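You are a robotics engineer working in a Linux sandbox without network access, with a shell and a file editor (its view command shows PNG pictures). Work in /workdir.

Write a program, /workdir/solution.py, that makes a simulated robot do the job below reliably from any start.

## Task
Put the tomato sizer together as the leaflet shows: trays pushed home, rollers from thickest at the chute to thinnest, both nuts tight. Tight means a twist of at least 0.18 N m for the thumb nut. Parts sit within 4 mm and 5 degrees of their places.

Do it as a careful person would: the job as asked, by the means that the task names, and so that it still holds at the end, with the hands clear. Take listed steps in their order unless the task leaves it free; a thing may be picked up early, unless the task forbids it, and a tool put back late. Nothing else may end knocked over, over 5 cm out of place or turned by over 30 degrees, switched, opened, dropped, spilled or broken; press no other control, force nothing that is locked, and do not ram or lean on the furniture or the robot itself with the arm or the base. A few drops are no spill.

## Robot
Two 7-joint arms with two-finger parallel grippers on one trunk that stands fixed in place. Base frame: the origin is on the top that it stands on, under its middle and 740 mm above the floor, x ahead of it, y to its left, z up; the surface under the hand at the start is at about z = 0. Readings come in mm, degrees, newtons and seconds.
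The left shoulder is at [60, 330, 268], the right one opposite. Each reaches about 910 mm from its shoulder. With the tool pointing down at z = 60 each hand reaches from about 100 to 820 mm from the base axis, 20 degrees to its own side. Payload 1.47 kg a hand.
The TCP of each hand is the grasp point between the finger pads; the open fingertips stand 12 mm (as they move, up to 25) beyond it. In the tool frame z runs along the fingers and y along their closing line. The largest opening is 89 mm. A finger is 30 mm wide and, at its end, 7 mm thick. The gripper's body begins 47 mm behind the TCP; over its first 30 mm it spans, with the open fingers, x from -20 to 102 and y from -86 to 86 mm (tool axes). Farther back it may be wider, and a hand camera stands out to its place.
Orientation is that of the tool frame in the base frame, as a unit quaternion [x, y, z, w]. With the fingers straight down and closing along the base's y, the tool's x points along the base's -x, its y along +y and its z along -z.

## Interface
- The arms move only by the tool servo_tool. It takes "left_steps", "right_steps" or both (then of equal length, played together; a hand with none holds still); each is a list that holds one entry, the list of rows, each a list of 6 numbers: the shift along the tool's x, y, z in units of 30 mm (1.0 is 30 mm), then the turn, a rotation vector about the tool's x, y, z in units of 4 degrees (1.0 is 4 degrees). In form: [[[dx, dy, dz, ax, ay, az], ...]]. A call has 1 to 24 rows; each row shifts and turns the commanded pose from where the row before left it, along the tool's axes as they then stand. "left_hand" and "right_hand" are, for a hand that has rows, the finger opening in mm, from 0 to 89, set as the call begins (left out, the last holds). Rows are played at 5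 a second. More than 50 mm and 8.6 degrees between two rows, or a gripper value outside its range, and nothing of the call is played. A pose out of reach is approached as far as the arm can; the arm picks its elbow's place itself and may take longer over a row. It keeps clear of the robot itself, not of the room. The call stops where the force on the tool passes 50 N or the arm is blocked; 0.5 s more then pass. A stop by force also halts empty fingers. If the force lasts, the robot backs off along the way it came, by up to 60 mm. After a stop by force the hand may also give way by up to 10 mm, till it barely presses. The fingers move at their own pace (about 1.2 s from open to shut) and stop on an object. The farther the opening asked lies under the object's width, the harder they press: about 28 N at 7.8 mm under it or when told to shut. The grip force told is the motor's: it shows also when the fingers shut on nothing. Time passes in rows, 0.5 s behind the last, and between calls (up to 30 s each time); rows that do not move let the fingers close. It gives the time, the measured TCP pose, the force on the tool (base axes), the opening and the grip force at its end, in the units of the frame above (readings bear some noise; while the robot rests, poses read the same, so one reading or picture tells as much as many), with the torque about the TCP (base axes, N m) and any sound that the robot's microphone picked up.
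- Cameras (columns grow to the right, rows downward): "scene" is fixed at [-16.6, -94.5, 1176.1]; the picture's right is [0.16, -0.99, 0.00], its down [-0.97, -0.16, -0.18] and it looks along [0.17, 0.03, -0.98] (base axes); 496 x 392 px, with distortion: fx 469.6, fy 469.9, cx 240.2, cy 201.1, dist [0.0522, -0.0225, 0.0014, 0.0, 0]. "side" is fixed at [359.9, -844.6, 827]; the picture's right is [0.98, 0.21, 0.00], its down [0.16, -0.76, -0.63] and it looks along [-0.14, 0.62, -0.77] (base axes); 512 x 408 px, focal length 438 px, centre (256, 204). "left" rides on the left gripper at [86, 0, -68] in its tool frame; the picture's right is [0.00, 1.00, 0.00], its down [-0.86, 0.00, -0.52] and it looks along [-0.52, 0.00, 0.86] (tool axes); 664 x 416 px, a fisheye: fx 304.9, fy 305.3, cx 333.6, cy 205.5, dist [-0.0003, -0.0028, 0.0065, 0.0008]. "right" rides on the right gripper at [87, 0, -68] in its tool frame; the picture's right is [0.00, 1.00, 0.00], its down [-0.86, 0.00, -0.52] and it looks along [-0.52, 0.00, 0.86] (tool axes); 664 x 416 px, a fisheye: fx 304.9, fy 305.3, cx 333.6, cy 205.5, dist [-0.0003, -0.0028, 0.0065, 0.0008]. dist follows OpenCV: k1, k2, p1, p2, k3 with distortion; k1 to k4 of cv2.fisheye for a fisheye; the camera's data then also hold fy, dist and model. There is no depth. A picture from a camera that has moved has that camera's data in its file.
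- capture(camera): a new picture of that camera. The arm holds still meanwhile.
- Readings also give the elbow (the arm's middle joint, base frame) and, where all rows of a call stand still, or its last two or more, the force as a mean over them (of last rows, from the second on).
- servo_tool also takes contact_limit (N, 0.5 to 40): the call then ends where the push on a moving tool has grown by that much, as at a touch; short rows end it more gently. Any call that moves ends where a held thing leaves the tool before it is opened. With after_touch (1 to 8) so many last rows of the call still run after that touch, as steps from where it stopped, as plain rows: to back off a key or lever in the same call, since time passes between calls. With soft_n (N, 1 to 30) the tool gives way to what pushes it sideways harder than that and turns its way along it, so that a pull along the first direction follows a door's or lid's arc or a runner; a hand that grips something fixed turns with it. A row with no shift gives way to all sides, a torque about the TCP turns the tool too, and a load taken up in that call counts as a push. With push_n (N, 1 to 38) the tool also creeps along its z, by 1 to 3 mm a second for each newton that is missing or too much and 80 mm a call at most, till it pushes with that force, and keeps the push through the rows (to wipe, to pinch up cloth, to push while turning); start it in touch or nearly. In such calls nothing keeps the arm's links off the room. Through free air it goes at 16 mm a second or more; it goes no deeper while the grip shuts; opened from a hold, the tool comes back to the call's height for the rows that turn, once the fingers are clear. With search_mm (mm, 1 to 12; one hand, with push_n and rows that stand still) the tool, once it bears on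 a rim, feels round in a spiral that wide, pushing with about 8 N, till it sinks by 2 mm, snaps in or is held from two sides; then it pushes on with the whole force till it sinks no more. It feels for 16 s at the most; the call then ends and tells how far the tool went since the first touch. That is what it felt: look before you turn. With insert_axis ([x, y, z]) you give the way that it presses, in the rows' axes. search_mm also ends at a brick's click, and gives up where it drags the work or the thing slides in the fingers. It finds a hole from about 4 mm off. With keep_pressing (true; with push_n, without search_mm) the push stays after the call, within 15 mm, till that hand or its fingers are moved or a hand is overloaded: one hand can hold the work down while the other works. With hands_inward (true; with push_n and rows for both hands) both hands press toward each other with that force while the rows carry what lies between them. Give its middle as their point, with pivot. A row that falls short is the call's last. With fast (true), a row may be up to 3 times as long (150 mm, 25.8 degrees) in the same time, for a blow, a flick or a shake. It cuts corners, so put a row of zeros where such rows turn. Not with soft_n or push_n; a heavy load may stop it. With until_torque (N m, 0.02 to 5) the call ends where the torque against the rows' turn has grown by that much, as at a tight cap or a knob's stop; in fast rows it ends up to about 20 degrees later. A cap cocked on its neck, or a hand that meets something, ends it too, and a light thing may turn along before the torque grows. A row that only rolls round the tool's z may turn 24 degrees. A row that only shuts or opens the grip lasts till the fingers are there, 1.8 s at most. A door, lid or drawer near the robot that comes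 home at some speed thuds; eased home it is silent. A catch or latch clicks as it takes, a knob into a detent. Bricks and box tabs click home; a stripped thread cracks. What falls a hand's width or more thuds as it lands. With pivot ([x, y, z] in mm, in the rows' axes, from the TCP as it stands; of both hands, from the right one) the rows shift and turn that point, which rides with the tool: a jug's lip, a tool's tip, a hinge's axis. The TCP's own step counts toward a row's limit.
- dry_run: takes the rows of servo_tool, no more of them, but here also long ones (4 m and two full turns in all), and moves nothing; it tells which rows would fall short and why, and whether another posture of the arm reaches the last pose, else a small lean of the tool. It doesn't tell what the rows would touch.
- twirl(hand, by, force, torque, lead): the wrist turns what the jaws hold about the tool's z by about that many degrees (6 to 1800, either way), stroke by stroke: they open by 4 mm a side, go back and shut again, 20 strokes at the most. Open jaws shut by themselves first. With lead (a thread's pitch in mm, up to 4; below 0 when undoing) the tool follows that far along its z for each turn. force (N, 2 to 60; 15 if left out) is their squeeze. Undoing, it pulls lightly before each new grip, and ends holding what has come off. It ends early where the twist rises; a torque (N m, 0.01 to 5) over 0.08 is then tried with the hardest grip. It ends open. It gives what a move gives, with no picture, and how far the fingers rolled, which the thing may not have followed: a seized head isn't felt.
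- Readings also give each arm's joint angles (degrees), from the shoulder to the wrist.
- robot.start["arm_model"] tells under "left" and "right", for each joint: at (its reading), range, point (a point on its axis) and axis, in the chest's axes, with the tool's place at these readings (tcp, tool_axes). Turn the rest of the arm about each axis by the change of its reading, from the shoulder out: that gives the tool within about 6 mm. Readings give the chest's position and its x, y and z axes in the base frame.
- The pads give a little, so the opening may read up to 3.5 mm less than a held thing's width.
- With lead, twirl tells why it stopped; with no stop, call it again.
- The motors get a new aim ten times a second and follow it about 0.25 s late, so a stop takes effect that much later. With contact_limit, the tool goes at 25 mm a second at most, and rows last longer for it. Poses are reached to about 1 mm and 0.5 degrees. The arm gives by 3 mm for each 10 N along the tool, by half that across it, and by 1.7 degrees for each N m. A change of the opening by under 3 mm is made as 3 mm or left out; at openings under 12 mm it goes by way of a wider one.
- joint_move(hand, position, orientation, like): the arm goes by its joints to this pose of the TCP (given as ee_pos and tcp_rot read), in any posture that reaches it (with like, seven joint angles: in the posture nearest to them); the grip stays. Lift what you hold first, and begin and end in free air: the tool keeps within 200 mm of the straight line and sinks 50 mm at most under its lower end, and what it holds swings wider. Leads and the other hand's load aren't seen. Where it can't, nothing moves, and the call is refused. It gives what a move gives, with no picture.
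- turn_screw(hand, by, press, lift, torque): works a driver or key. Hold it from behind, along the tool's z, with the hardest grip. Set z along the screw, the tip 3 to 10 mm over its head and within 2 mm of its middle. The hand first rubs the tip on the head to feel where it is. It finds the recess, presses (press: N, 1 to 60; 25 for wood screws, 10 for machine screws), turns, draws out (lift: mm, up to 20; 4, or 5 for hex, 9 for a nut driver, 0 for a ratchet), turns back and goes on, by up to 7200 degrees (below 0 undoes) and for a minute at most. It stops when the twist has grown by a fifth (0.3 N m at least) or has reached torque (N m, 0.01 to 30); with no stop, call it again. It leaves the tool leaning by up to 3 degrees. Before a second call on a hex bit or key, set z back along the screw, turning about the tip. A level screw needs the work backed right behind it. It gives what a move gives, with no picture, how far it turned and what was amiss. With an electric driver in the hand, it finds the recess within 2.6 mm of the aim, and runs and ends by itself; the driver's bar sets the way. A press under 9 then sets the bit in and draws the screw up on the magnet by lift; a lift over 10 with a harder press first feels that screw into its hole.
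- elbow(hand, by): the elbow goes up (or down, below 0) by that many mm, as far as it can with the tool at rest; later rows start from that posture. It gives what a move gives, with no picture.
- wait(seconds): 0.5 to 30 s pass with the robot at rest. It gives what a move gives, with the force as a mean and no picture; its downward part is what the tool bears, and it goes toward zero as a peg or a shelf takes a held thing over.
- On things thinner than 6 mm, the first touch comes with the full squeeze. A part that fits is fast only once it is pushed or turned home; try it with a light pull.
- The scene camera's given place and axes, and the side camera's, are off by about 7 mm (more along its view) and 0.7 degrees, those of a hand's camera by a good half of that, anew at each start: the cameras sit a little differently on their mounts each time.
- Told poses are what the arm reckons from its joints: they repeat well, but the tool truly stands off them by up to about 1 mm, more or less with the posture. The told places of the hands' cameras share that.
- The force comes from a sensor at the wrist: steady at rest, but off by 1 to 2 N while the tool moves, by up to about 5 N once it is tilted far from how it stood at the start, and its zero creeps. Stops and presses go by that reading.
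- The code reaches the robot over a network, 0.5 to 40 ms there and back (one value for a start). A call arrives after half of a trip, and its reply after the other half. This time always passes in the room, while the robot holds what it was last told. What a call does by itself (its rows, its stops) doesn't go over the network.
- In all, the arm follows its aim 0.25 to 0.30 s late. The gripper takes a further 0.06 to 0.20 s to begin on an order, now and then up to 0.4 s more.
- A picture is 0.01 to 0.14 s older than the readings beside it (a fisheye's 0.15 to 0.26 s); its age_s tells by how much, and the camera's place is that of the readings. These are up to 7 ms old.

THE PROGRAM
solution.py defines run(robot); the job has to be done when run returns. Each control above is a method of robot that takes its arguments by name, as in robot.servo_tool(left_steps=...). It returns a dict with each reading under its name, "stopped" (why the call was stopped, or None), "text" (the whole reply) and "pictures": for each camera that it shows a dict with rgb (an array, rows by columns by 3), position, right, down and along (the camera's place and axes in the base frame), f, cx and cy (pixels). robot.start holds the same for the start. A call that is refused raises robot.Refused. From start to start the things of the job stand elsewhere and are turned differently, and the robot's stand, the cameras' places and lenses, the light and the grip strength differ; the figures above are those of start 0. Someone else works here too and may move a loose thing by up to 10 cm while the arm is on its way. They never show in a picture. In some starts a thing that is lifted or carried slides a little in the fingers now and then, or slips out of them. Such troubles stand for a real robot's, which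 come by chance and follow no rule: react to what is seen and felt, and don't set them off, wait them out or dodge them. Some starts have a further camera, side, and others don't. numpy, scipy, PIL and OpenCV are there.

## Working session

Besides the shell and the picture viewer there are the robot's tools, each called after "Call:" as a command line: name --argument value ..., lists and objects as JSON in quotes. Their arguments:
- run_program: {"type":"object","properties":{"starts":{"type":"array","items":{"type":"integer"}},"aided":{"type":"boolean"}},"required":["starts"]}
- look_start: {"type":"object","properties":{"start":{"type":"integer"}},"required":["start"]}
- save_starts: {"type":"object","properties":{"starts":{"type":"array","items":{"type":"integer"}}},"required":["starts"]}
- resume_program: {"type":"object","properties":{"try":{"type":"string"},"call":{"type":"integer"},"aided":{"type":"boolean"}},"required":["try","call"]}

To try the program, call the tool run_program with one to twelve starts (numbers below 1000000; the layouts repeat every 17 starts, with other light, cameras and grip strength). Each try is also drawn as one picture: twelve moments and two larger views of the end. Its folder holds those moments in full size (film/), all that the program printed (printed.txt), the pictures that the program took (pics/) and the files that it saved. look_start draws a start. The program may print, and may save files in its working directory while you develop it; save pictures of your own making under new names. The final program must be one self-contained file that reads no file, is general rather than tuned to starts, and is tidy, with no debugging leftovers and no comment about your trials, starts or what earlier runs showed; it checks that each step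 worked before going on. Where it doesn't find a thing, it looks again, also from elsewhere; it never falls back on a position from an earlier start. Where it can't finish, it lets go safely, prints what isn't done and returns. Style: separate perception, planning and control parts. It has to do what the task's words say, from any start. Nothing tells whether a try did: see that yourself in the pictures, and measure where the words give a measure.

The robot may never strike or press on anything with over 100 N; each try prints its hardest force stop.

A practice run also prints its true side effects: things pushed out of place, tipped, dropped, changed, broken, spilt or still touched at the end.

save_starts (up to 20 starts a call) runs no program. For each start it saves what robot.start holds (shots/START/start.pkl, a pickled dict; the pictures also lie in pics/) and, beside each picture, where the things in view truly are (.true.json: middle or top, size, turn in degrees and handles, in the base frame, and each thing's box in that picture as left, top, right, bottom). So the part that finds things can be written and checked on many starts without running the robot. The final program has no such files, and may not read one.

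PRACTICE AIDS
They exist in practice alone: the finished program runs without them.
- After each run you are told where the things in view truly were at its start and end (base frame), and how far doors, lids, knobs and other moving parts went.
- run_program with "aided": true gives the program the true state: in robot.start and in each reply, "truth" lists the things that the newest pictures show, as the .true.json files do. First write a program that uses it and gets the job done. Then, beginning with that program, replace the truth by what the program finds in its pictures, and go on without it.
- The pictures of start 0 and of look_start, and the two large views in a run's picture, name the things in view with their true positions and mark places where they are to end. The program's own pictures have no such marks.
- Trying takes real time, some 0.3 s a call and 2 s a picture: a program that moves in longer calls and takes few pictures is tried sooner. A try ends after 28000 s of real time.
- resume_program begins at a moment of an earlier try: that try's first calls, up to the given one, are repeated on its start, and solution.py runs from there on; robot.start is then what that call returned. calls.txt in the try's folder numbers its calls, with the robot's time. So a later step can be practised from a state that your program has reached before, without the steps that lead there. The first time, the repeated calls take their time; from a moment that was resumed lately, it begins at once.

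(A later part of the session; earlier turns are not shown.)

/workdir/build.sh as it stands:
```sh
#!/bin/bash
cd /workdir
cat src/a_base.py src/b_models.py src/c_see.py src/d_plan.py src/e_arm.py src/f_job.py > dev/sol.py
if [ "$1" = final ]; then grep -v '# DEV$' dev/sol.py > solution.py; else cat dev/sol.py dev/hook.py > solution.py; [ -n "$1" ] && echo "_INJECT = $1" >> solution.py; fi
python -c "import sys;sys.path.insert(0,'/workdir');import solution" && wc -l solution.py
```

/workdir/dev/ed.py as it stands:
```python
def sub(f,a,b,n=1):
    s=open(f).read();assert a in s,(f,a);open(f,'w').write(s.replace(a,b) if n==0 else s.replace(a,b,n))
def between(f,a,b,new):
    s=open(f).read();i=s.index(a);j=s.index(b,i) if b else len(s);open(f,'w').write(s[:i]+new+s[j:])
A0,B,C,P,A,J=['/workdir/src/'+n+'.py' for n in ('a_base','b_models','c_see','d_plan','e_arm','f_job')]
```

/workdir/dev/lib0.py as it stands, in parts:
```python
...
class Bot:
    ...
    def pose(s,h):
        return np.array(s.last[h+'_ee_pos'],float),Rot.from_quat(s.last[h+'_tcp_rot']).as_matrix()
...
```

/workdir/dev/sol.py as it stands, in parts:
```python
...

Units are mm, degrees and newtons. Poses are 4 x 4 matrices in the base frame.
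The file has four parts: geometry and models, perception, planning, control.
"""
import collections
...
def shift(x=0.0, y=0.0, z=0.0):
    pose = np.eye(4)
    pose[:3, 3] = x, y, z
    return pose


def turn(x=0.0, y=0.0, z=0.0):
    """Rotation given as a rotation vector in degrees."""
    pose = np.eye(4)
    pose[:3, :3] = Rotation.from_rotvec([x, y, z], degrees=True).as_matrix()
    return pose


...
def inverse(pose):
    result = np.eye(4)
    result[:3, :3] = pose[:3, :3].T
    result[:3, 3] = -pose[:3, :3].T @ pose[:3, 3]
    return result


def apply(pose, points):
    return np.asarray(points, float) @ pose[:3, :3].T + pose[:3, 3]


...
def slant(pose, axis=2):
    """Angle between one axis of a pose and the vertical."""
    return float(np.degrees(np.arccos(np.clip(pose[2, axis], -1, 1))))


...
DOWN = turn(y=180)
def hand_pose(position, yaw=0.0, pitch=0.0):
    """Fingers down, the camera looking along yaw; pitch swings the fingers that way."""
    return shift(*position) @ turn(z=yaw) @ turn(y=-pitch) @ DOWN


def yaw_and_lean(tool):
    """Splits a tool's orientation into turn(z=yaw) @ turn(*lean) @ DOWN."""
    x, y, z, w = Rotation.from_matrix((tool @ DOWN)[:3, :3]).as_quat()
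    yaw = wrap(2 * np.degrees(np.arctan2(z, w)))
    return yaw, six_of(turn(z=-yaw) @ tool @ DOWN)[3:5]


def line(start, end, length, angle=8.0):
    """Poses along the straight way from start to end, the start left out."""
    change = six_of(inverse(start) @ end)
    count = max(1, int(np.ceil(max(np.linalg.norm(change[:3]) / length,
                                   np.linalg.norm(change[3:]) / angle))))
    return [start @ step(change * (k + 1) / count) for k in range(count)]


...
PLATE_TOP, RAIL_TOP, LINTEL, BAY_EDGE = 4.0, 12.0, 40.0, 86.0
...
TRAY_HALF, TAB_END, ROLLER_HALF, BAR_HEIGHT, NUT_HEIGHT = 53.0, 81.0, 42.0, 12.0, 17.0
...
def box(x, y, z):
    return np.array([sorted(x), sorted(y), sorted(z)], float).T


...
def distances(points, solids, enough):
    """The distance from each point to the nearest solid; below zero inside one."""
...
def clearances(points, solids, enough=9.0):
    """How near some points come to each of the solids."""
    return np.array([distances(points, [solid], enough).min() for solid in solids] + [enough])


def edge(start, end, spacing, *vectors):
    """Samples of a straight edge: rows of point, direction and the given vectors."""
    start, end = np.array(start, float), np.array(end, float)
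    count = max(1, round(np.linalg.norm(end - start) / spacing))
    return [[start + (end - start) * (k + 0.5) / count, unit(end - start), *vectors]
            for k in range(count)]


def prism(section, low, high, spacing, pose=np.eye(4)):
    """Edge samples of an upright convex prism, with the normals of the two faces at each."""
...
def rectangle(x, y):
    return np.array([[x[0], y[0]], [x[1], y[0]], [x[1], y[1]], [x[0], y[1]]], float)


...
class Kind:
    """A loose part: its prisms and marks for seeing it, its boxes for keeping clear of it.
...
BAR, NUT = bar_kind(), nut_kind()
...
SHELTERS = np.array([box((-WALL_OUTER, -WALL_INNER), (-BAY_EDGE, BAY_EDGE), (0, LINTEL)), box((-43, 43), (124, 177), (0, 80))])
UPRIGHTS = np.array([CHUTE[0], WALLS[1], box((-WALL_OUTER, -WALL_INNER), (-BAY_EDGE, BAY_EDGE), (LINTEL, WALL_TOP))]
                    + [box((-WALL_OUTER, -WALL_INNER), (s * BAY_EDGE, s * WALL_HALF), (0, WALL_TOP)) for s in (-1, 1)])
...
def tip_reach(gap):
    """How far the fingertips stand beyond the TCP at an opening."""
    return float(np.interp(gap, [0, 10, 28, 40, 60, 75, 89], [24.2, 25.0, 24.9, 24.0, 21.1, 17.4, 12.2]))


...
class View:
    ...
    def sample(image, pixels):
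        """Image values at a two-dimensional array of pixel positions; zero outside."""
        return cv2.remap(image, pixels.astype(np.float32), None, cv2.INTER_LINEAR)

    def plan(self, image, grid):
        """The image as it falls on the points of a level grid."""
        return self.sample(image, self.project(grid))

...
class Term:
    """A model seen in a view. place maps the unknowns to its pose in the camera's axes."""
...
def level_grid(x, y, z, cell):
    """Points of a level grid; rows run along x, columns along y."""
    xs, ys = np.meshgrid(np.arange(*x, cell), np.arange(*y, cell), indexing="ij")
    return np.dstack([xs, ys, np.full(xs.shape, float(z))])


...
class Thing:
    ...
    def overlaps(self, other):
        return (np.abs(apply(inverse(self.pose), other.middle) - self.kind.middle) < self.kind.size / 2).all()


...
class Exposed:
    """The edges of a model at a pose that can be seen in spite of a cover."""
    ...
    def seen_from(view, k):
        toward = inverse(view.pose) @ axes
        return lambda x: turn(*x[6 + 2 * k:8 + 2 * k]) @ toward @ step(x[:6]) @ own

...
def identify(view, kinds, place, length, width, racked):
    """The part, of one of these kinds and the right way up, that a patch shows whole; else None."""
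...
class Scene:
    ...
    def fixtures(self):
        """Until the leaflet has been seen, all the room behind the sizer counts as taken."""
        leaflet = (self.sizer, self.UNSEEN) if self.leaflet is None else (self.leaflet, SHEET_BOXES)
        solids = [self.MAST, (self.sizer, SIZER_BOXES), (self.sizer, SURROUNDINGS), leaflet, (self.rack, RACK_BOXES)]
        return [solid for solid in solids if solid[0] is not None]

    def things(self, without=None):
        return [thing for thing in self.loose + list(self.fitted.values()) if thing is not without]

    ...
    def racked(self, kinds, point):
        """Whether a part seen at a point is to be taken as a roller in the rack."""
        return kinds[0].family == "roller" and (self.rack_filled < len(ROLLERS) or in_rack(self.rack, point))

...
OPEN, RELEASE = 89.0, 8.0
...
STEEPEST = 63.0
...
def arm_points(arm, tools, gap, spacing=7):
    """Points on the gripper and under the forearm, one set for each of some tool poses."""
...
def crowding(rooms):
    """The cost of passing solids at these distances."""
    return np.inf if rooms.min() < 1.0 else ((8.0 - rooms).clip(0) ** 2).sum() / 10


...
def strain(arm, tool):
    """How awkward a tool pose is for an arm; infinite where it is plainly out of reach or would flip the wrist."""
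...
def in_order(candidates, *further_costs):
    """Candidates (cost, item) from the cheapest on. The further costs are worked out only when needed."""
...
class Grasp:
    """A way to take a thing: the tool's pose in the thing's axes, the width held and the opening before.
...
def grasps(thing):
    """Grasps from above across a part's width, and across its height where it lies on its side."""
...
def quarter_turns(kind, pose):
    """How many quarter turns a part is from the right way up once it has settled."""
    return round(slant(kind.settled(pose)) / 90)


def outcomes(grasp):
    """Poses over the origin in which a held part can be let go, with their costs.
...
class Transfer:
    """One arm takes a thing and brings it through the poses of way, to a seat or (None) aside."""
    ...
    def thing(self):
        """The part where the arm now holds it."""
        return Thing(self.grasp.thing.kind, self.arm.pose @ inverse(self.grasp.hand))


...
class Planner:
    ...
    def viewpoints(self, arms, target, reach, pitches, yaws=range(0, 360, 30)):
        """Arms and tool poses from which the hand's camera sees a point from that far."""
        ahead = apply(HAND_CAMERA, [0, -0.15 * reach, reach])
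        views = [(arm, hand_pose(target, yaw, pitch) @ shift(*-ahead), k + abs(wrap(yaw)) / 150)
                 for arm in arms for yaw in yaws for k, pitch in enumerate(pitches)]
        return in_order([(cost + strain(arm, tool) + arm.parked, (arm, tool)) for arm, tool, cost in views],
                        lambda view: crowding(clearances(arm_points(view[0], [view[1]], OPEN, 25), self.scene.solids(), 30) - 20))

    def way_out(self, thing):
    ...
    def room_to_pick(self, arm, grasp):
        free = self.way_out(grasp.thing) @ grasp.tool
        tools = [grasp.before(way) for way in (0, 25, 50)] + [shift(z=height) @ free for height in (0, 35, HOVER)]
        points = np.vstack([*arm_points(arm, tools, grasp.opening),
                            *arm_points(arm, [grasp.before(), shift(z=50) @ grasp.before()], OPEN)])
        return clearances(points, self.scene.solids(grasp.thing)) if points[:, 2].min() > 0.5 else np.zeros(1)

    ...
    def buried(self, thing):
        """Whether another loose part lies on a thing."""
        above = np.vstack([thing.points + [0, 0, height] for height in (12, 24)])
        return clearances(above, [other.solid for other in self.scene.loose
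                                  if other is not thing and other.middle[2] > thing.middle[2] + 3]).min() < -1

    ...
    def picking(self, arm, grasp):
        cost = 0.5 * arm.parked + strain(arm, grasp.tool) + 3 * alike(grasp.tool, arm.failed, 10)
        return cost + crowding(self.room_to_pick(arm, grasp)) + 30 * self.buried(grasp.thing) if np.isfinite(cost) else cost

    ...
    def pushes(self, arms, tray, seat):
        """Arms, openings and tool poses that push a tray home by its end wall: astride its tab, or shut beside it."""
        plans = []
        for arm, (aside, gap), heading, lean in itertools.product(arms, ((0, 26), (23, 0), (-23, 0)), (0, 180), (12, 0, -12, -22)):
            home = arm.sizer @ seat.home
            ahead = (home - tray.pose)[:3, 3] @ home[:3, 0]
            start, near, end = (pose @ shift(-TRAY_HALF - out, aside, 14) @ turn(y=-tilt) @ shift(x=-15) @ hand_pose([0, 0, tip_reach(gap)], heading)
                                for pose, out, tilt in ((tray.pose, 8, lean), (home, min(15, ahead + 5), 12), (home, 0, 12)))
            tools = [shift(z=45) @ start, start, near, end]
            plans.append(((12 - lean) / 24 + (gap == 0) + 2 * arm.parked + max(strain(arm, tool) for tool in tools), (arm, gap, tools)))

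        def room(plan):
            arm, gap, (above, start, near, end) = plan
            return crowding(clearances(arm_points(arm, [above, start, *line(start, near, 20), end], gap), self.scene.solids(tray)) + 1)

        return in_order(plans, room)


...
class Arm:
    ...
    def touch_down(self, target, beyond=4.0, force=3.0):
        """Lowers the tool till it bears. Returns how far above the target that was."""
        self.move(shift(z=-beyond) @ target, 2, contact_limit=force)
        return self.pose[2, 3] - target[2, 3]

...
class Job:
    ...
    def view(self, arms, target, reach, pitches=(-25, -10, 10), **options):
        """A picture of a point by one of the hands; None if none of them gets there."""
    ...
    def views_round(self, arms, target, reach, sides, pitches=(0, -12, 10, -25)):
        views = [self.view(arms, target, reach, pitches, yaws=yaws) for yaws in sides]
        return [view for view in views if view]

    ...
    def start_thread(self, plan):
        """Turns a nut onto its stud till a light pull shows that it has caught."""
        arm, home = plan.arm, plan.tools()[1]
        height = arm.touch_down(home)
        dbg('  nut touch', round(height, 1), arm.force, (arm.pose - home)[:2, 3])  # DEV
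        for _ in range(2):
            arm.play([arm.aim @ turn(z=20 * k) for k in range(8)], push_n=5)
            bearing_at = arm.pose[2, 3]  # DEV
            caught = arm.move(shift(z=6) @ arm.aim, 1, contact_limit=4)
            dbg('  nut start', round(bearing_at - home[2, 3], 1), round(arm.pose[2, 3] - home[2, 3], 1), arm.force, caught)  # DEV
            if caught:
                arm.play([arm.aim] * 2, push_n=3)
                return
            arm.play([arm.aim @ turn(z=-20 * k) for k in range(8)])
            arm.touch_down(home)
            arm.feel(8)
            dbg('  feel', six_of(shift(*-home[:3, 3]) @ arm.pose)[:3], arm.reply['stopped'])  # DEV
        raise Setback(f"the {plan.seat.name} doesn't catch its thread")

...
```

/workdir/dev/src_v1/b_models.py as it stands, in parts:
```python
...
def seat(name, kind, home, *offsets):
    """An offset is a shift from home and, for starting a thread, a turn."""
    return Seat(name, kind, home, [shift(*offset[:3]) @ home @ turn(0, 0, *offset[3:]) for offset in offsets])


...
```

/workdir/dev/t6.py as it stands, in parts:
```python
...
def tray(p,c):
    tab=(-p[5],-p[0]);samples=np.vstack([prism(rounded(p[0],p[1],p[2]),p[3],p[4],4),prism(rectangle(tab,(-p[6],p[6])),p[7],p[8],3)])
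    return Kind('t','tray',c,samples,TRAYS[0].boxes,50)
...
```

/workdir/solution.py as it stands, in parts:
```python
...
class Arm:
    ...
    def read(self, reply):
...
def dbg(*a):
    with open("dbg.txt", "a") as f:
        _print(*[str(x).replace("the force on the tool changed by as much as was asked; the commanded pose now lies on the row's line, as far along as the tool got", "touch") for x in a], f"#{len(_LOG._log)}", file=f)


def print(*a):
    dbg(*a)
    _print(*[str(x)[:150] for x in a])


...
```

```bash
cd /workdir; sed -n 330,700p src/c_see.py
```

```text
        result |= ((enter < leave) & (enter < 1) & (leave > 0)).any(axis=1)
    return result


@dataclass
class Cover:
    """What keeps a part from being seen: solids that may stand before it, and those of its own colour."""
    solids: list
    alike: list

    def hides(self, eye, points):
        return hidden(eye, points, self.solids)

    def confuses(self, eye, points):
        return hidden(eye, eye + 3 * (points - eye), self.alike)


@dataclass
class Exposed:
    """The edges of a model at a pose that can be seen in spite of a cover."""
    model: object
    pose: np.ndarray
    cover: Cover

    def edges(self, eye):
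        points, along, inward = self.model.edges(eye)
        sight = apply(self.pose, eye), apply(self.pose, points)
        keep = ~self.cover.hides(*sight) & ~self.cover.confuses(*sight)
        return points[keep], along[keep], inward[keep]


def refit(views, thing, reach, cover=Cover([], []), spread=(20, 20, 0, 0, 0, 15), axes=None):
    """Fits a part that lies within reach (mm) of where it is thought to be.

    spread tells how far it may shift and turn in the given axes (else level ones at its middle).
    Of several views, each may point a little amiss.
    """
    kind, axes = thing.kind, shift(*thing.middle) if axes is None else axes
    if kind.family == "roller":
        cover = Cover(cover.solids + [(thing.pose, np.array(AXLES))], cover.alike)
    if kind is NUT and abs(thing.pose[2, 2]) > 0.99:
        spread = (*spread[:5], 0)
    own, scale = inverse(axes) @ thing.pose, np.mean([view.scale(thing.middle) for view in views])
    widest, tolerance = max(reach * scale, 3.0), max(1.0, 0.7 * scale)

    def seen_from(view, k):
        toward = inverse(view.pose) @ axes
        return lambda x: turn(*x[6 + 2 * k:8 + 2 * k]) @ toward @ step(x[:6]) @ own

    def terms(model, colour):
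        return [Term(view, Exposed(model, thing.pose, cover), seen_from(view, k), colour) for k, view in enumerate(views)]

    def support(group):
        expected = [term.expected for term in group]
        return np.dot([term.support(x, tolerance) for term in group], expected) / max(sum(expected), 1)

    outlines, marks = terms(kind, kind.colour), terms(kind.marks, None)
    slack = [0.03 * (len(views) > 1)] * 2 * len(views)
    x = fit(outlines + marks * int(scale > 1.1 and kind.family != "tray"), [*spread, *slack],
            np.geomspace(widest, 2.0, 3 + int(np.log2(widest))))
    for term in marks:
        term.match(x, 2.0)
    steepness = -unit(thing.middle - views[0].pose[:3, 3])[2]
    return Thing(kind, axes @ step(x[:6]) @ own, support(outlines),
                 support(marks) if sum(term.expected for term in marks) > 6 else 0.5,
                 max(term.shown for term in outlines), support(outlines) ** 2 * steepness * np.sqrt(scale))


def find_in_hand(view, thing, cover, lifted):
    """Fits a held part. Still on its ground it may lie off centre; lifted it may have sunk or tilted."""
    axes = level_axes(apply(view.tool, [0, 0, 17]), view.tool[:3, 1])
    if lifted:
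        spread = {"nut": (0, 0.2, 5, 0, 0, 0), "bar": (0, 0.2, 5, 0, 5, 0.3)}.get(thing.kind.family, (1, 0.2, 5, 0, 5, 0.3))
        starts = [shift(z=z) @ turn(y=tilt * spread[4]) for z, tilt in ((0, 0), (-5, 0), (-3, 1.5), (-3, -1.5))]
    else:
        spread, starts = (5, 0.2, 0, 0, 0, 0.3), [shift(x=x) for x in (0, 6, -6)]
    fits = [refit([view], Thing(thing.kind, axes @ start @ inverse(axes) @ thing.pose), 4, cover, spread, axes)
            for start in starts]
    return max(fits, key=lambda fitted: fitted.merit + 0.05 * (fitted is fits[0]))


def patches(view, colour, height):
    """Patches of a colour, taken to lie at that height: pose along the patch, length, width."""
    mask = cv2.morphologyEx((view.mask(colour) * view.usable()).astype(np.uint8), cv2.MORPH_OPEN, np.ones((3, 3)))
    eye = view.pose[:3, 3]
    for contour in cv2.findContours(mask, cv2.RETR_EXTERNAL, cv2.CHAIN_APPROX_NONE)[0]:
        rays = view.rays(contour[:, 0].astype(float))
        if len(rays) < 14 or rays[:, 2].max() > -0.25:
            continue
        outline = eye + rays * (height - eye[2]) / rays[:, 2:]
        centre, (length, width), heading = cv2.minAreaRect(outline[:, :2].astype(np.float32))
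        if length < width:
            length, width, heading = width, length, heading + 90
        yield shift(*centre) @ turn(z=heading), length, width


def identify(view, kinds, place, length, width, racked):
    """The part, of one of these kinds and the right way up, that a patch shows whole; else None."""
    fits = []
    for kind in kinds:
        low, high = kind.boxes.min(axis=(0, 1)), kind.boxes.max(axis=(0, 1))
        tab = low[0] + high[0]
        if 0.85 * (kind.size[0] - tab) < length < 1.2 * (kind.size[0] - tab) + 25 and -0.4 < width / kind.size[1] - 1 < 2:
            for heading in (0, 180) if tab else (0,):
                pose = place @ turn(z=heading) @ shift(x=-tab / 2) @ (shift(z=RACK_HEIGHT) if racked else kind.sides[0])
                walls = [(pose @ shift(z=-RACK_HEIGHT), RACK_BOXES[:2])] if racked else []
                fits.append(refit([view], Thing(kind, pose), 12, Cover(walls, [])))
    best = max(fits, key=lambda thing: thing.merit, default=None)
    return best if best and best.support > 0.72 and best.shown > 0.75 else None


class Carving:
    """The room round a place, in cells: where several views show a colour, and where they rule it out."""
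    CELL = 4.0

    def __init__(self, views, colour, near, cover):
        self.corner = np.r_[near[:2] - 180, -6.0]
        cells = np.moveaxis(np.indices((91, 91, 40)), 0, 3) * self.CELL + self.corner
        flat = cells.reshape(len(cells), -1, 3)
        shown = np.array([view.plan(view.mask(colour), flat).ravel() > 0.5 for view in views])
        clear = np.array([view.plan(view.usable(), flat).ravel() > 0.99 for view in views])
        points, fresh = flat.reshape(-1, 3), shown & clear
        wanted = np.flatnonzero(fresh.any(axis=0))
        for k, view in enumerate(views):
            clear[k, wanted] &= ~cover.hides(view.pose[:3, 3], points[wanted])
            fresh[k, wanted] &= clear[k, wanted] & ~cover.confuses(view.pose[:3, 3], points[wanted])
        empty = ((clear & ~shown).any(axis=0) | (points[:, 2] < 0)).reshape(cells.shape[:3])
        filled = (fresh.sum(axis=0) >= 2).reshape(empty.shape) & ~empty
        self.field = ndimage.gaussian_filter(filled - ndimage.distance_transform_edt(empty).clip(0, 8) / 2, 0.7)
        self.sights = [(view.pose[:3, 3], seen.reshape(empty.shape)) for view, seen in zip(views, fresh)]
        labels, _ = ndimage.label(ndimage.binary_dilation(filled))
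        sizes = np.bincount(labels[filled], minlength=1)
        self.cells, self.lumps = cells, [filled & (labels == label) for label in np.argsort(-sizes)[:4] if sizes[label] > 25]

    def bounds(self, lump):
        """Planes through the cameras that touch a lump from all sides, as outward normals and offsets."""
        planes = []
        for eye, seen in self.sights:
            if (lump & seen).sum() > 10:
                rays = unit(self.cells[lump & seen] - eye)
                ahead = unit(rays.mean(axis=0))
                for side in apply(level_axes([0, 0, 0], ahead), np.insert(circle(1.0, 8), 1, 0, axis=1)):
                    normal = unit(side - ahead * np.percentile(rays @ side / (rays @ ahead), 99))
                    planes.append([*normal, normal @ eye])
        return np.array(planes).reshape(-1, 4)

    def best_pose(self, kind, lump):
        """The pose in which a part stays inside a lump and reaches its bounds, by a narrowing random search."""
        chance, planes = np.random.default_rng(0), self.bounds(lump)
        points = (kind.points - kind.middle)[chance.permutation(len(kind.points))[:150]]
        places, turns = chance.choice(self.cells[lump], 2000), Rotation.random(2000, 0)
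        for scatter in np.geomspace(15, 1, 14):
            spots = places[:, None] + points @ turns.as_matrix().transpose(0, 2, 1)
            inside = ndimage.map_coordinates(self.field, np.moveaxis((spots - self.corner) / self.CELL, 2, 0), order=1, cval=-1)
            short = (planes[:, 3] - (spots @ planes[:, :3].T).max(axis=1)).clip(0, 20)
            order = np.argsort(short.sum(axis=1) / 150 - inside.clip(None, 0.4).mean(axis=1))
            pose = shift(*places[order[0]]) @ turn(*turns[order[0]].as_rotvec(degrees=True))
            kept, noise = np.tile(order[:80], 10), chance.normal(0, scatter, (2, 800, 3)) * (np.arange(800) >= 80)[:, None]
            places, turns = places[kept] + 0.6 * noise[0], Rotation.from_rotvec(noise[1], degrees=True) * turns[kept]
        return pose @ shift(*-kind.middle)


def tidy_pose(kind, pose):
    """Of the poses that look the same, the most upright; a round part gets a level y."""
    up = pose[2, :3]
    angles = {"roller": (-bearing(up[:0:-1]), 0, 0), "nut": (0, 0, bearing(up)), "bar": (180 * (up[2] < 0), 0, 0)}
    return pose @ about(kind.middle, turn(*angles.get(kind.family, (0, 0, 0))))


def resting_fits(views, kind, rough, cover, floor):
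    """Fits of a part that start from a rough pose and end with it lying on something, each with a bonus."""
    variants = {"tray": [turn(z=z) @ turn(x=x) for z in (0, 180) for x in (0, 90, 180, 270)],
                "bar": [turn(x=x) for x in (0, 45, 90, 135)], "roller": [np.eye(4)],
                "nut": [turn(z=z) @ turn(x=x) for x, z in ((0, 0), (180, 0), (90, 0), (90, 90), (90, 180), (90, 270))]}
    for variant in variants[kind.family]:
        thing = Thing(kind, rough @ about(kind.middle, variant))
        for reach in (7, 3):
            thing = refit(views, thing, reach, cover, (8, 8, 8, 12, 12, 12))
        thing.pose = tidy_pose(kind, thing.pose)
        flat = Thing(kind, shift(z=floor) @ kind.settled(thing.pose))
        raised = thing.middle[2] - flat.middle[2]
        if abs(raised) < 5:
            yield 0.08, refit(views, flat, 3, cover)
        room = clearances(thing.points, cover.solids).min()
        if raised > (3 if kind is BAR else 1) and thing.lowest > -3 and room < 6 and (room > -5 or kind is not NUT):
            yield 0.0, thing


def exposure(view, thing, cover):
    """The share of a part's outline that a view can show in spite of a cover."""
    eye = apply(inverse(thing.pose), view.pose[:3, 3])
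    return len(Exposed(thing.kind, thing.pose, cover).edges(eye)[0]) / len(thing.kind.edges(eye)[0])


def locate(views, kind, near, cover, floor=0.0):
    """A part that may lie anywhere near a place and any way up, from several views; else None."""
    carving, found = Carving(views, kind.colour, near, cover), []
    for lump in carving.lumps:
        rough = carving.best_pose(kind, lump)
        fits = list(resting_fits(views, kind, rough, cover, floor))
        _, best = max(fits, key=lambda entry: entry[0] + entry[1].merit, default=(0, None))
        if best: dbg('  locate', kind.name, len(views), lump.sum(), apply(rough, kind.middle), best.middle, round(slant(best.pose)), round(best.lowest, 1), round(best.support, 2), round(best.marked, 2), round(best.shown, 2), [round(exposure(v, best, cover), 2) for v in views], sorted({(round(float(b + t.merit), 2), round(slant(t.pose))) for b, t in fits})[::-1][:4])  # DEV
        if (best and best.support > (0.75 if kind is NUT and not floor else 0.5) and best.shown > 0.3
                and sum(exposure(view, best, cover) for view in views) > 0.6):
            best.quality = np.inf
            found.append(best)
            if best.support > 0.8:
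                break
    return max(found, key=lambda thing: thing.merit, default=None)


def in_rack(rack, point):
    return rack is not None and (np.abs(apply(inverse(rack), point)[:2]) < [45, 125]).all()


def locate_nut_in_rack(views, rack, cover):
    """A nut that has fallen on the rack's floor, which is nearly as dark; else None."""
    cover = Cover(cover.solids, [solid for solid in cover.alike if solid[1] is not RACK_BOXES])
    ground = apply(rack, level_grid((-35, 36), (-100, 101), RACK_FLOOR, 5))
    nut = locate([view.bleached(ground) for view in views], NUT, rack[:3, 3], cover, RACK_FLOOR)
    return nut if nut and nut.merit > 0.82 and in_rack(rack, nut.middle) else None


class Scene:
    """What is known of the table: the sizer, the leaflet, the rack and the parts.

    upset holds the colours of which a part has fallen; one view doesn't tell how these lie.
    """
    WORK_AREA = box((-470, 340), (-560, 510), (-50, 200))
    MAST = np.eye(4), np.array([box((-50, 50), (-50, 50), (0, 1000))])
    UNSEEN = np.array([box((90, 350), (-260, 260), (0, 130)), box((160, 350), (-260, 260), (130, 270))])

    def __init__(self, shoulders):
        self.sizer = self.leaflet = self.rack = None
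        self.loose, self.fitted, self.hints, self.upset = [], {}, [], set()
        self.rack_filled = 0
        self.columns = [(shift(*at), np.array([box((-55, 55), (-55, 55), (0, 400))])) for at in shoulders]

    def fixtures(self):
        """Until the leaflet has been seen, all the room behind the sizer counts as taken."""
        leaflet = (self.sizer, self.UNSEEN) if self.leaflet is None else (self.leaflet, SHEET_BOXES)
        solids = [self.MAST, (self.sizer, SIZER_BOXES), (self.sizer, SURROUNDINGS), leaflet, (self.rack, RACK_BOXES)]
        return [solid for solid in solids if solid[0] is not None]

    def things(self, without=None):
        return [thing for thing in self.loose + list(self.fitted.values()) if thing is not without]

    def solids(self, without=None):
        return self.fixtures() + [thing.solid for thing in self.things(without)]

    def cover(self, colour, without=None):
        alike = [(thing.pose, thing.kind.boxes + [[-2.5], [2.5]]) for thing in self.things(without)
                 if thing.kind.colour == colour]
        alike += [(self.leaflet, SHEET_BOXES), (self.rack if colour == "black" else None, RACK_BOXES)]
        return Cover([solid for solid in self.solids(without) + self.columns if solid[1] is not self.UNSEEN],
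                     [solid for solid in alike if solid[0] is not None])

    def within(self, point):
        local = apply(inverse(self.sizer), point)
        return (self.WORK_AREA[0] < local).all() and (local < self.WORK_AREA[1]).all()

    def known(self, kind):
        return [thing for thing in self.loose if thing.kind is kind]

    def missing(self, kind):
        return sum(seat.kind is kind for seat in SEATS) > sum(thing.kind is kind for thing in self.things())

    def forget(self, thing):
        self.loose = [other for other in self.loose if other is not thing]

    def hint(self, kind, point):
        self.hints.insert(0, (kind.colour, shift(*point[:2]), kind.size[0] * kind.size[1]))

    def gone(self, view, thing):
        """Whether the view shows the place of a thing without it."""
        eye, cover = view.pose[:3, 3], self.cover(thing.kind.colour, thing)
        outline = apply(thing.pose, thing.kind.edges(apply(inverse(thing.pose), eye))[0])
        points = 0.7 * outline + 0.3 * thing.middle
        pixels = view.project(points)[:, None]
        seen = view.sample(view.usable(), pixels)[:, 0] > 0.99
        seen &= ~cover.hides(eye, points) & ~cover.confuses(eye, points)
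        return (unit(thing.middle - eye)[2] < -0.5 and seen.mean() > 0.6
                and view.sample(view.mask(thing.kind.colour), pixels)[seen].mean() < 0.2)

    def notice(self, view):
        """Takes over what a view shows of the loose parts. Patches that it can't name become hints."""
        eye, close = view.pose[:3, 3], view.tool is not None
        self.loose = [thing for thing in self.loose if not (close and self.gone(view, thing))]
        for kinds in COLOUR_GROUPS:
            colour, kinds = kinds[0].colour, [kind for kind in kinds if self.missing(kind) or self.known(kind)]
            explained = [solid for solid in [(self.leaflet, SHEET_BOXES)] if self.leaflet is not None]
            explained += [(thing.pose, thing.kind.boxes + [[-4], [4]]) for thing in self.fitted.values()
                          if thing.kind.colour == colour]
            for place, length, width in patches(view, colour, kinds[0].size[2] / 2) if kinds else ():
                centre = apply(place, [0, 0, kinds[0].size[2] / 2])
                if not self.within(centre) or hidden(eye, centre[None], explained)[0]:
                    continue
                thing = close and colour not in self.upset and identify(view, kinds, place, length, width, self.racked(kinds, centre))
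                if thing:
                    self.add(thing)
                elif width > 0.4 * kinds[-1].size[1] and length < 1.5 * kinds[0].size[0] + 60:
                    self.hints.append((colour, place, length * width))
        self.find_rack()

    def locate(self, views, kind, near):
        """A part that lies any way near a place on the table or in the rack; else None."""
        cover = self.cover(kind.colour)
        thing = locate(views, kind, near, cover)
        if not thing and kind is NUT and self.rack is not None and distance(shift(*near), self.rack) < 130:
            thing = locate_nut_in_rack(views, self.rack, cover)
        return thing if thing and self.within(thing.middle) else None

    def racked(self, kinds, point):
        """Whether a part seen at a point is to be taken as a roller in the rack."""
        return kinds[0].family == "roller" and (self.rack_filled < len(ROLLERS) or in_rack(self.rack, point))

    def add(self, thing):
        """Takes a part over, unless it is known better already or would have to lie inside the sizer."""
        single = thing.kind.family in ("tray", "roller")
        rivals = [old for old in self.loose if old.kind.colour == thing.kind.colour
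                  and (old.overlaps(thing) or single and old.kind is thing.kind)]
        inside = (np.abs(apply(inverse(self.sizer), thing.middle)[:2]) < [WALL_OUTER, WALL_HALF]).all()
        if thing.quality == np.inf or not inside and all(thing.quality > old.quality or not old.overlaps(thing) for old in rivals):
            self.loose = [old for old in self.loose if old not in rivals] + [thing]

    def leads(self, kind):
        """Places where an unnamed patch of a part's colour was seen, the likeliest first."""
        area = kind.size[0] * kind.size[1]
        hints = sorted((hint for hint in self.hints if hint[0] == kind.colour),
                       key=lambda hint: abs(np.log(hint[2] / area)))
        taken = [shift(*thing.middle) for thing in self.things() if thing.kind.colour == kind.colour]
        for _, place, _ in hints:
            if all(distance(place, other) > 20 for other in taken):
                yield place[:3, 3]

    def find_rack(self):
        racked = [thing for thing in self.loose
                  if thing.kind.family == "roller" and abs(thing.pose[2, 3] - RACK_HEIGHT) < 2]
        if len(racked) >= max(self.rack_filled, 1) and "blue" not in self.upset:
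            centre = np.mean([thing.pose[:2, 3] for thing in racked], axis=0)
            self.rack, self.rack_filled = shift(*centre) @ turn(z=bearing(racked[0].pose[:, 0])), len(racked)
```

```bash
cd /workdir; ./build.sh final; grep -n -i "dbg\|note(\|inject\|where(self\|_tb\|DEV\b\|start [0-9]\|trial" solution.py | head; python -m pyflakes solution.py 2>&1 | head; awk 'length>120' solution.py | wc -l; awk 'length>130 {print FILENAME": "FNR": "length}' solution.py; python - <<'E'
import ast,re,collections
src=open('/workdir/solution.py').read()
t=ast.parse(src)
names=collections.Counter(re.findall(r'[A-Za-z_]\w*',src))
for n in ast.walk(t):
    if isinstance(n,(ast.FunctionDef,ast.ClassDef)) and names[n.name]<2: print('unused def',n.name)
    if isinstance(n,ast.Name) and isinstance(n.ctx,ast.Store) and names[n.id]<2: print('unused name',n.id,n.lineno)
    if isinstance(n,ast.Attribute) and isinstance(n.ctx,ast.Store) and names[n.attr]<2: print('unused attr',n.attr,n.lineno)
for f in ast.walk(t):
    if isinstance(f,ast.FunctionDef):
        st={n.id for n in ast.walk(f) if isinstance(n,ast.Name) and isinstance(n.ctx,ast.Store)}|{a.arg for a in f.args.args}
        ld={n.id for n in ast.walk(f) if isinstance(n,ast.Name) and isinstance(n.ctx,ast.Load)}
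        u=st-ld-{'_','self'}
        if u: print(f.name,u)
E
```

```text
2277 solution.py
python3.13: No module named pyflakes
35
solution.py: 1068: 134
solution.py: 1093: 131
solution.py: 1277: 132
solution.py: 1371: 136
solution.py: 1453: 131
solution.py: 1466: 131
solution.py: 1545: 142
solution.py: 1568: 131
solution.py: 1571: 149
solution.py: 1574: 136
solution.py: 1578: 135
unused def __post_init__
yaw_and_lean {'x', 'y'}
start_thread {'height'}
```

```bash
cd /workdir; for f in src/*.py; do grep -v '# DEV$' $f | awk -v f=$f 'length>120 {print f": "$0}'; done; cat dev/ed.py
```

```text
src/b_models.py:     return Kind("keeper bar", "bar", "orange", body, [prism(rectangle((-124.6, 124.6), (-7.9, 7.9)), 0.4, BAR_HEIGHT, 3)],
src/b_models.py: SHELTERS = np.array([box((-WALL_OUTER, -WALL_INNER), (-BAY_EDGE, BAY_EDGE), (0, LINTEL)), box((-43, 43), (124, 177), (0, 80))])
src/c_see.py:             mask, inside, outside = view.mask(self.colour), across + 2.5 * normal[:, None], across - 3.0 * normal[:, None]
src/c_see.py:             score *= (view.sample(mask, outside) < 0.5) | (view.sample(image, outside) < 0.25 * view.sample(image, inside))
src/c_see.py:         return [Term(view, Exposed(model, thing.pose, cover), seen_from(view, k), colour) for k, view in enumerate(views)]
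src/c_see.py:         spread = {"nut": (0, 0.2, 5, 0, 0, 0), "bar": (0, 0.2, 5, 0, 5, 0.3)}.get(thing.kind.family, (1, 0.2, 5, 0, 5, 0.3))
src/c_see.py:         if 0.85 * (kind.size[0] - tab) < length < 1.2 * (kind.size[0] - tab) + 25 and -0.4 < width / kind.size[1] - 1 < 2:
src/c_see.py:         self.cells, self.lumps = cells, [filled & (labels == label) for label in np.argsort(-sizes)[:4] if sizes[label] > 25]
src/c_see.py:             inside = ndimage.map_coordinates(self.field, np.moveaxis((spots - self.corner) / self.CELL, 2, 0), order=1, cval=-1)
src/c_see.py:             kept, noise = np.tile(order[:80], 10), chance.normal(0, scatter, (2, 800, 3)) * (np.arange(800) >= 80)[:, None]
src/c_see.py:                 thing = close and colour not in self.upset and identify(view, kinds, place, length, width, self.racked(kinds, centre))
src/c_see.py:         if thing.quality == np.inf or not inside and all(thing.quality > old.quality or not old.overlaps(thing) for old in rivals):
src/d_plan.py:     if not 70 < stretch < 640 or bend < -15 or abs(wrist + 180) > 170 or abs(azimuth) > 150 or slant(tool @ DOWN) > STEEPEST:
src/d_plan.py:         stances += [(-9, -4, -55, 1), (4, -4, 28, 2)] if slant(thing.pose) > 135 else [(-1, -4, -55, 1), (-6, -4, 28, 1)]
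src/d_plan.py:     """Random grasps for a part in a tight place: also by a wall, a tab or an axle, from well aslant, with a pad's edge."""
src/d_plan.py:             yield from (Grasp(thing, inverse(thing.pose) @ tool, width, width + room, cost + (room < 18), True) for room in (18, 9))
src/d_plan.py:     return [(0, [shift(z=z) @ home @ turn(z=heading) for z in (34 if family == "roller" else 27, 0)]) for heading in (0, 180)]
src/d_plan.py:     swing, wide = ([np.r_[max(end[0], SWING_RADIUS), end[1:]] for end in ends] for ends in ((first, last), (first + bend, last - bend)))
src/d_plan.py:                         lambda view: crowding(clearances(arm_points(view[0], [view[1]], OPEN, 25), self.scene.solids(), 30) - 20))
src/d_plan.py:         walls, shelters = (distances(points + ways[:, :, None], [(sizer, boxes)], 5).min(axis=2) for boxes in (UPRIGHTS, SHELTERS))
src/d_plan.py:         solids = scene.fixtures() + [other.solid for other in (scene.loose if plan.seat else scene.things()) if other is not thing]
src/d_plan.py:         return cost + crowding(self.room_to_pick(arm, grasp)) + 30 * self.buried(grasp.thing) if np.isfinite(cost) else cost
src/d_plan.py:         return in_order(plans, lambda plan: np.inf if strain(plan.arm, plan.grasp.tool) > 4 else picking(plan.arm, plan.grasp),
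src/d_plan.py:         spots = [sizer @ shift(*spot) @ turn(z=heading) for spot in level_grid((-280, 161), (-440, 441), 0, 40).reshape(-1, 3)
src/d_plan.py:         rooms = distances(np.array([apply(spot @ kind.sides[0], kind.points[::5]) for spot in spots]), solids, 80).min(axis=1)
src/d_plan.py:             useful = [grasp for grasp in grasps(landed) if any(quarter_turns(kind, pose) < turns for _, pose in outcomes(grasp))
src/d_plan.py:             return [(cost, Transfer(arm, grasp, None, [shift(z=z) @ spot @ pose for z in (90 if holder else 40, 0)])) for cost, spot in spots]
src/d_plan.py:                           for arm in ([holder] if holder else arms)], lambda hold: 0.0 if holder else picking(*hold[:2]))
src/d_plan.py:         for arm, (aside, gap), heading, lean in itertools.product(arms, ((0, 26), (23, 0), (-23, 0)), (0, 180), (12, 0, -12, -22)):
src/d_plan.py:             start, near, end = (pose @ shift(-TRAY_HALF - out, aside, 14) @ turn(y=-tilt) @ shift(x=-15) @ hand_pose([0, 0, tip_reach(gap)], heading)
src/d_plan.py:                                 for pose, out, tilt in ((tray.pose, 8, lean), (home, min(15, ahead + 5), 12), (home, 0, 12)))
src/d_plan.py:             plans.append(((12 - lean) / 24 + (gap == 0) + 2 * arm.parked + max(strain(arm, tool) for tool in tools), (arm, gap, tools)))
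src/d_plan.py:             return crowding(clearances(arm_points(arm, [above, start, *line(start, near, 20), end], gap), self.scene.solids(tray)) + 1)
src/f_job.py:         return self.views_round([arm], apply(arm.sizer, [-20, 0, 50]), 280, ((0, 20, -20), (-60, -80, -40), (60, 80, 40)))
src/f_job.py:         yield from aside(thing for thing in loose if thing not in wanted and clearances(thing.points, crowded, 50).min() < 50)
def sub(f,a,b,n=1):
    s=open(f).read();assert a in s,(f,a);open(f,'w').write(s.replace(a,b) if n==0 else s.replace(a,b,n))
def between(f,a,b,new):
    s=open(f).read();i=s.index(a);j=s.index(b,i) if b else len(s);open(f,'w').write(s[:i]+new+s[j:])
A0,B,C,P,A,J=['/workdir/src/'+n+'.py' for n in ('a_base','b_models','c_see','d_plan','e_arm','f_job')]
```

```bash
cd /workdir/dev; cp sol.py sol_before.py; cat > e27.py <<'E'
from ed import *
sub(A0,'''Units are mm, degrees and newtons. Poses are 4 x 4 matrices in the base frame.
The file has four parts: geometry and models, perception, planning, control.
''','''Perception fits models of the sizer and its parts to the pictures of the hand cameras (Scene).
Planning chooses arms, grasps and routes that keep clear of what was seen (Planner).
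Control moves the arms (Arm), fits one part after the other and checks each step (Job).

Units are mm, degrees and newtons. Poses are 4 x 4 matrices in the base frame.
''')
sub(A0,'x, y, z, w = Rotation.from_matrix((tool @ DOWN)[:3, :3]).as_quat()','_, _, z, w = Rotation.from_matrix((tool @ DOWN)[:3, :3]).as_quat()')
sub(B,'''    return Kind("keeper bar", "bar", "orange", body, [prism(rectangle((-124.6, 124.6), (-7.9, 7.9)), 0.4, BAR_HEIGHT, 3)],
                [body], holes, ((0, 0, 0), (90, 0, 0), (-90, 0, 0)))''','''    piece = prism(rectangle((-124.6, 124.6), (-7.9, 7.9)), 0.4, BAR_HEIGHT, 3)
    return Kind("keeper bar", "bar", "orange", body, [piece], [body], holes, ((0, 0, 0), (90, 0, 0), (-90, 0, 0)))''')
sub(B,'(0, LINTEL)), box((-43, 43), (124, 177), (0, 80))])','(0, LINTEL)),\n                     box((-43, 43), (124, 177), (0, 80))])')
sub(C,'''            mask, inside, outside = view.mask(self.colour), across + 2.5 * normal[:, None], across - 3.0 * normal[:, None]
            score *= view.sample(mask, inside) > 0.5
            score *= (view.sample(mask, outside) < 0.5) | (view.sample(image, outside) < 0.25 * view.sample(image, inside))
''','''            inside, outside = across + 2.5 * normal[:, None], across - 3.0 * normal[:, None]
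            mask, faint = view.mask(self.colour), view.sample(image, outside) < 0.25 * view.sample(image, inside)
            score *= (view.sample(mask, inside) > 0.5) & ((view.sample(mask, outside) < 0.5) | faint)
''')
sub(C,'''        return [Term(view, Exposed(model, thing.pose, cover), seen_from(view, k), colour) for k, view in enumerate(views)]
''','''        exposed = Exposed(model, thing.pose, cover)
        return [Term(view, exposed, seen_from(view, k), colour) for k, view in enumerate(views)]
''')
sub(C,'''        spread = {"nut": (0, 0.2, 5, 0, 0, 0), "bar": (0, 0.2, 5, 0, 5, 0.3)}.get(thing.kind.family, (1, 0.2, 5, 0, 5, 0.3))
''','''        spread = {NUT: (0, 0.2, 5, 0, 0, 0), BAR: (0, 0.2, 5, 0, 5, 0.3)}.get(thing.kind, (1, 0.2, 5, 0, 5, 0.3))
''')
sub(C,'''        tab = low[0] + high[0]
        if 0.85 * (kind.size[0] - tab) < length < 1.2 * (kind.size[0] - tab) + 25 and -0.4 < width / kind.size[1] - 1 < 2:
''','''        tab = low[0] + high[0]
        whole = kind.size[0] - tab
        if 0.85 * whole < length < 1.2 * whole + 25 and 0.6 < width / kind.size[1] < 3:
''')
sub(C,'''        self.cells, self.lumps = cells, [filled & (labels == label) for label in np.argsort(-sizes)[:4] if sizes[label] > 25]
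''','''        self.cells = cells
        self.lumps = [filled & (labels == label) for label in np.argsort(-sizes)[:4] if sizes[label] > 25]
''')
sub(C,'''            inside = ndimage.map_coordinates(self.field, np.moveaxis((spots - self.corner) / self.CELL, 2, 0), order=1, cval=-1)
''','''            indices = np.moveaxis((spots - self.corner) / self.CELL, 2, 0)
            inside = ndimage.map_coordinates(self.field, indices, order=1, cval=-1)
''')
sub(C,'''            kept, noise = np.tile(order[:80], 10), chance.normal(0, scatter, (2, 800, 3)) * (np.arange(800) >= 80)[:, None]
''','''            kept = np.tile(order[:80], 10)
            noise = chance.normal(0, scatter, (2, 800, 3)) * (np.arange(800) >= 80)[:, None]
''')
sub(C,'''                thing = close and colour not in self.upset and identify(view, kinds, place, length, width, self.racked(kinds, centre))
''','''                thing = (close and colour not in self.upset
                         and identify(view, kinds, place, length, width, self.racked(kinds, centre)))
''')
sub(C,'''        if thing.quality == np.inf or not inside and all(thing.quality > old.quality or not old.overlaps(thing) for old in rivals):
''','''        better = all(thing.quality > old.quality or not old.overlaps(thing) for old in rivals)
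        if thing.quality == np.inf or better and not inside:
''')
sub(P,'''    if not 70 < stretch < 640 or bend < -15 or abs(wrist + 180) > 170 or abs(azimuth) > 150 or slant(tool @ DOWN) > STEEPEST:
''','''    if (not 70 < stretch < 640 or bend < -15 or abs(wrist + 180) > 170 or abs(azimuth) > 150
            or slant(tool @ DOWN) > STEEPEST):
''')
sub(P,'''        stances += [(-9, -4, -55, 1), (4, -4, 28, 2)] if slant(thing.pose) > 135 else [(-1, -4, -55, 1), (-6, -4, 28, 1)]
''','''        upside_down = slant(thing.pose) > 135
        stances += [(-9, -4, -55, 1), (4, -4, 28, 2)] if upside_down else [(-1, -4, -55, 1), (-6, -4, 28, 1)]
''')
sub(P,'''"""Random grasps for a part in a tight place: also by a wall, a tab or an axle, from well aslant, with a pad's edge."""''',
'''"""Random grasps for a part in a tight place: by a wall, a tab or an axle, from aslant, with a pad's edge."""''')
sub(P,'''            yield from (Grasp(thing, inverse(thing.pose) @ tool, width, width + room, cost + (room < 18), True) for room in (18, 9))
''','''            for room in (18, 9):
                yield Grasp(thing, inverse(thing.pose) @ tool, width, width + room, cost + (room < 18), True)
''')
sub(P,'''    return [(0, [shift(z=z) @ home @ turn(z=heading) for z in (34 if family == "roller" else 27, 0)]) for heading in (0, 180)]
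''','''    above = 34 if family == "roller" else 27
    return [(0, [shift(z=z) @ home @ turn(z=heading) for z in (above, 0)]) for heading in (0, 180)]
''')
sub(P,'''end[1:]] for end in ends] for ends in ((first, last), (first + bend, last - bend)))''','''end[1:]] for end in ends]
                   for ends in ((first, last), (first + bend, last - bend)))''')
sub(P,'''        return in_order([(cost + strain(arm, tool) + arm.parked, (arm, tool)) for arm, tool, cost in views],
                        lambda view: crowding(clearances(arm_points(view[0], [view[1]], OPEN, 25), self.scene.solids(), 30) - 20))
''','''
        def room(view):
            arm, tool = view
            return crowding(clearances(arm_points(arm, [tool], OPEN, 25), self.scene.solids(), 30) - 20)

        return in_order([(cost + strain(arm, tool) + arm.parked, (arm, tool)) for arm, tool, cost in views], room)
''')
sub(P,'''.min(axis=2) for boxes in (UPRIGHTS, SHELTERS))''','''.min(axis=2)
                           for boxes in (UPRIGHTS, SHELTERS))''')
sub(P,'''        solids = scene.fixtures() + [other.solid for other in (scene.loose if plan.seat else scene.things()) if other is not thing]
''','''        things = scene.loose if plan.seat else scene.things()
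        solids = scene.fixtures() + [other.solid for other in things if other is not thing]
''')
sub(P,'''        return cost + crowding(self.room_to_pick(arm, grasp)) + 30 * self.buried(grasp.thing) if np.isfinite(cost) else cost
''','''        if np.isfinite(cost):
            cost += crowding(self.room_to_pick(arm, grasp)) + 30 * self.buried(grasp.thing)
        return cost
''')
sub(P,'''        return in_order(plans, lambda plan: np.inf if strain(plan.arm, plan.grasp.tool) > 4 else picking(plan.arm, plan.grasp),
                        self.placing)
''','''
        def taking(plan):
            return np.inf if strain(plan.arm, plan.grasp.tool) > 4 else picking(plan.arm, plan.grasp)

        return in_order(plans, taking, self.placing)
''')
sub(P,'''        spots = [sizer @ shift(*spot) @ turn(z=heading) for spot in level_grid((-280, 161), (-440, 441), 0, 40).reshape(-1, 3)
''','''        spots = [sizer @ shift(*spot) @ turn(z=heading)
                 for spot in level_grid((-280, 161), (-440, 441), 0, 40).reshape(-1, 3)
''')
sub(P,'''        rooms = distances(np.array([apply(spot @ kind.sides[0], kind.points[::5]) for spot in spots]), solids, 80).min(axis=1)
''','''        points = np.array([apply(spot @ kind.sides[0], kind.points[::5]) for spot in spots])
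        rooms = distances(points, solids, 80).min(axis=1)
''')
sub(P,'''            useful = [grasp for grasp in grasps(landed) if any(quarter_turns(kind, pose) < turns for _, pose in outcomes(grasp))
                      ] if turns else []
''','''            useful = [grasp for grasp in (grasps(landed) if turns else ())
                      if any(quarter_turns(kind, pose) < turns for _, pose in outcomes(grasp))]
''')
sub(P,'''            return [(cost, Transfer(arm, grasp, None, [shift(z=z) @ spot @ pose for z in (90 if holder else 40, 0)])) for cost, spot in spots]
''','''            return [(cost, Transfer(arm, grasp, None, [shift(z=z) @ spot @ pose for z in (90 if holder else 40, 0)]))
                    for cost, spot in spots]
''')
sub(P,'''else arms)], lambda hold: 0.0 if holder else picking(*hold[:2]))''','''else arms)],
                         lambda hold: 0.0 if holder else picking(*hold[:2]))''')
between(P,'''        plans = []
        for arm, (aside, gap), heading, lean''',None,'''        plans, stances = [], ((0, 26), (23, 0), (-23, 0))
        for arm, (aside, gap), heading, lean in itertools.product(arms, stances, (0, 180), (12, 0, -12, -22)):
            home = arm.sizer @ seat.home
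            ahead = (home - tray.pose)[:3, 3] @ home[:3, 0]
            hand = shift(x=-15) @ hand_pose([0, 0, tip_reach(gap)], heading)
            stages = (tray.pose, 8, lean), (home, min(15, ahead + 5), 12), (home, 0, 12)
            tools = [pose @ shift(-TRAY_HALF - out, aside, 14) @ turn(y=-tilt) @ hand for pose, out, tilt in stages]
            tools.insert(0, shift(z=45) @ tools[0])
            cost = (12 - lean) / 24 + (gap == 0) + 2 * arm.parked + max(strain(arm, tool) for tool in tools)
            plans.append((cost, (arm, gap, tools)))

        def room(plan):
            arm, gap, (above, start, near, end) = plan
            points = arm_points(arm, [above, start, *line(start, near, 20), end], gap)
            return crowding(clearances(points, self.scene.solids(tray)) + 1)

        return in_order(plans, room)
''')
sub(J,'''        return self.views_round([arm], apply(arm.sizer, [-20, 0, 50]), 280, ((0, 20, -20), (-60, -80, -40), (60, 80, 40)))
''','''        sides = (0, 20, -20), (-60, -80, -40), (60, 80, 40)
        return self.views_round([arm], apply(arm.sizer, [-20, 0, 50]), 280, sides)
''')
sub(J,'''        yield from aside(thing for thing in loose if thing not in wanted and clearances(thing.points, crowded, 50).min() < 50)
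''','''        yield from aside(thing for thing in loose
                         if thing not in wanted and clearances(thing.points, crowded, 50).min() < 50)
''')
sub(J,'''        height = arm.touch_down(home)
        dbg('  nut touch', round(height, 1), arm.force''','''        arm.touch_down(home)
        dbg('  nut touch', round(arm.pose[2, 3] - home[2, 3], 1), arm.force''')
E
python e27.py; cd ..; ./build.sh final; awk 'length>120 {print FNR": "$0}' solution.py; ./build.sh; cat dev/t37.py dev/t39.py | head -120
```

```text
2313 solution.py
2463 solution.py
# fuzz: a part at any place and any way up; the planner must not crash
from fake import *
import multiprocessing as mp, traceback
def one(seed):
    sol.dbg=lambda *a:None
    g=np.random.default_rng(seed);job=scene_of(['033_start7','033_start9','033_start5','033_start16','032_start12','032_start13'][seed%6]);S=job.scene
    try:
        k=int(g.integers(0,11));fit_up_to(job,k)
    except Exception: return seed,'skip'
    T=S.known(SEATS[k].kind)
    if not T: return seed,'skip'
    t=T[0];R=np.eye(4);R[:3,:3]=Rotation.random(random_state=seed).as_matrix()
    t.pose=S.sizer@shift(g.uniform(-250,150),g.uniform(-350,350),g.choice([0,5,30,80]))@t.kind.laid(R)
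    t0=time.time()
    try:
        n=0
        for plans in job.transfers(job.due() if k<3 else job.due()[:1]):
            p=next(iter(plans),None);n+=1
            if p:
                job.planner.route(p.arm,shift(z=HOVER)@job.planner.way_out(p.grasp.thing)@p.grasp.tool,p.tools()[0],p.grasp);return seed,f'plan {time.time()-t0:.0f}s'
        return seed,f'none {time.time()-t0:.0f}s'
    except Exception: return seed,traceback.format_exc(limit=-2)
if __name__=='__main__':
    R=list(mp.Pool(2).imap(one,range(70)))
    print(collections.Counter(r.split()[0] for _,r in R),max(int(r.split()[1][:-1]) for _,r in R if r[:4] in('plan','none')))
    for s,r in R:
        if r.startswith('Trace'): print(s,r)
from fake import *
sol.dbg=lambda *a:None
for run in ['033_start7','033_start5','032_start12']:
    for k in (0,3,5,7,9,10):
        job=scene_of(run);S=job.scene
        try: fit_up_to(job,k)
        except IndexError: continue
        p=next(iter(job.planner.to_seats(job.arms,[SEATS[k]],(0,))),None)
        if not p: continue
        r=job.planner.route(p.arm,shift(z=HOVER)@p.grasp.tool,p.tools()[0],p.grasp)
        if r: print(run,SEATS[k].name,p.arm.side,[round(t[2,3]) for t in r],round(job.planner.room_along(p.arm,path(r,8)[:-6],p.grasp).min()))
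```

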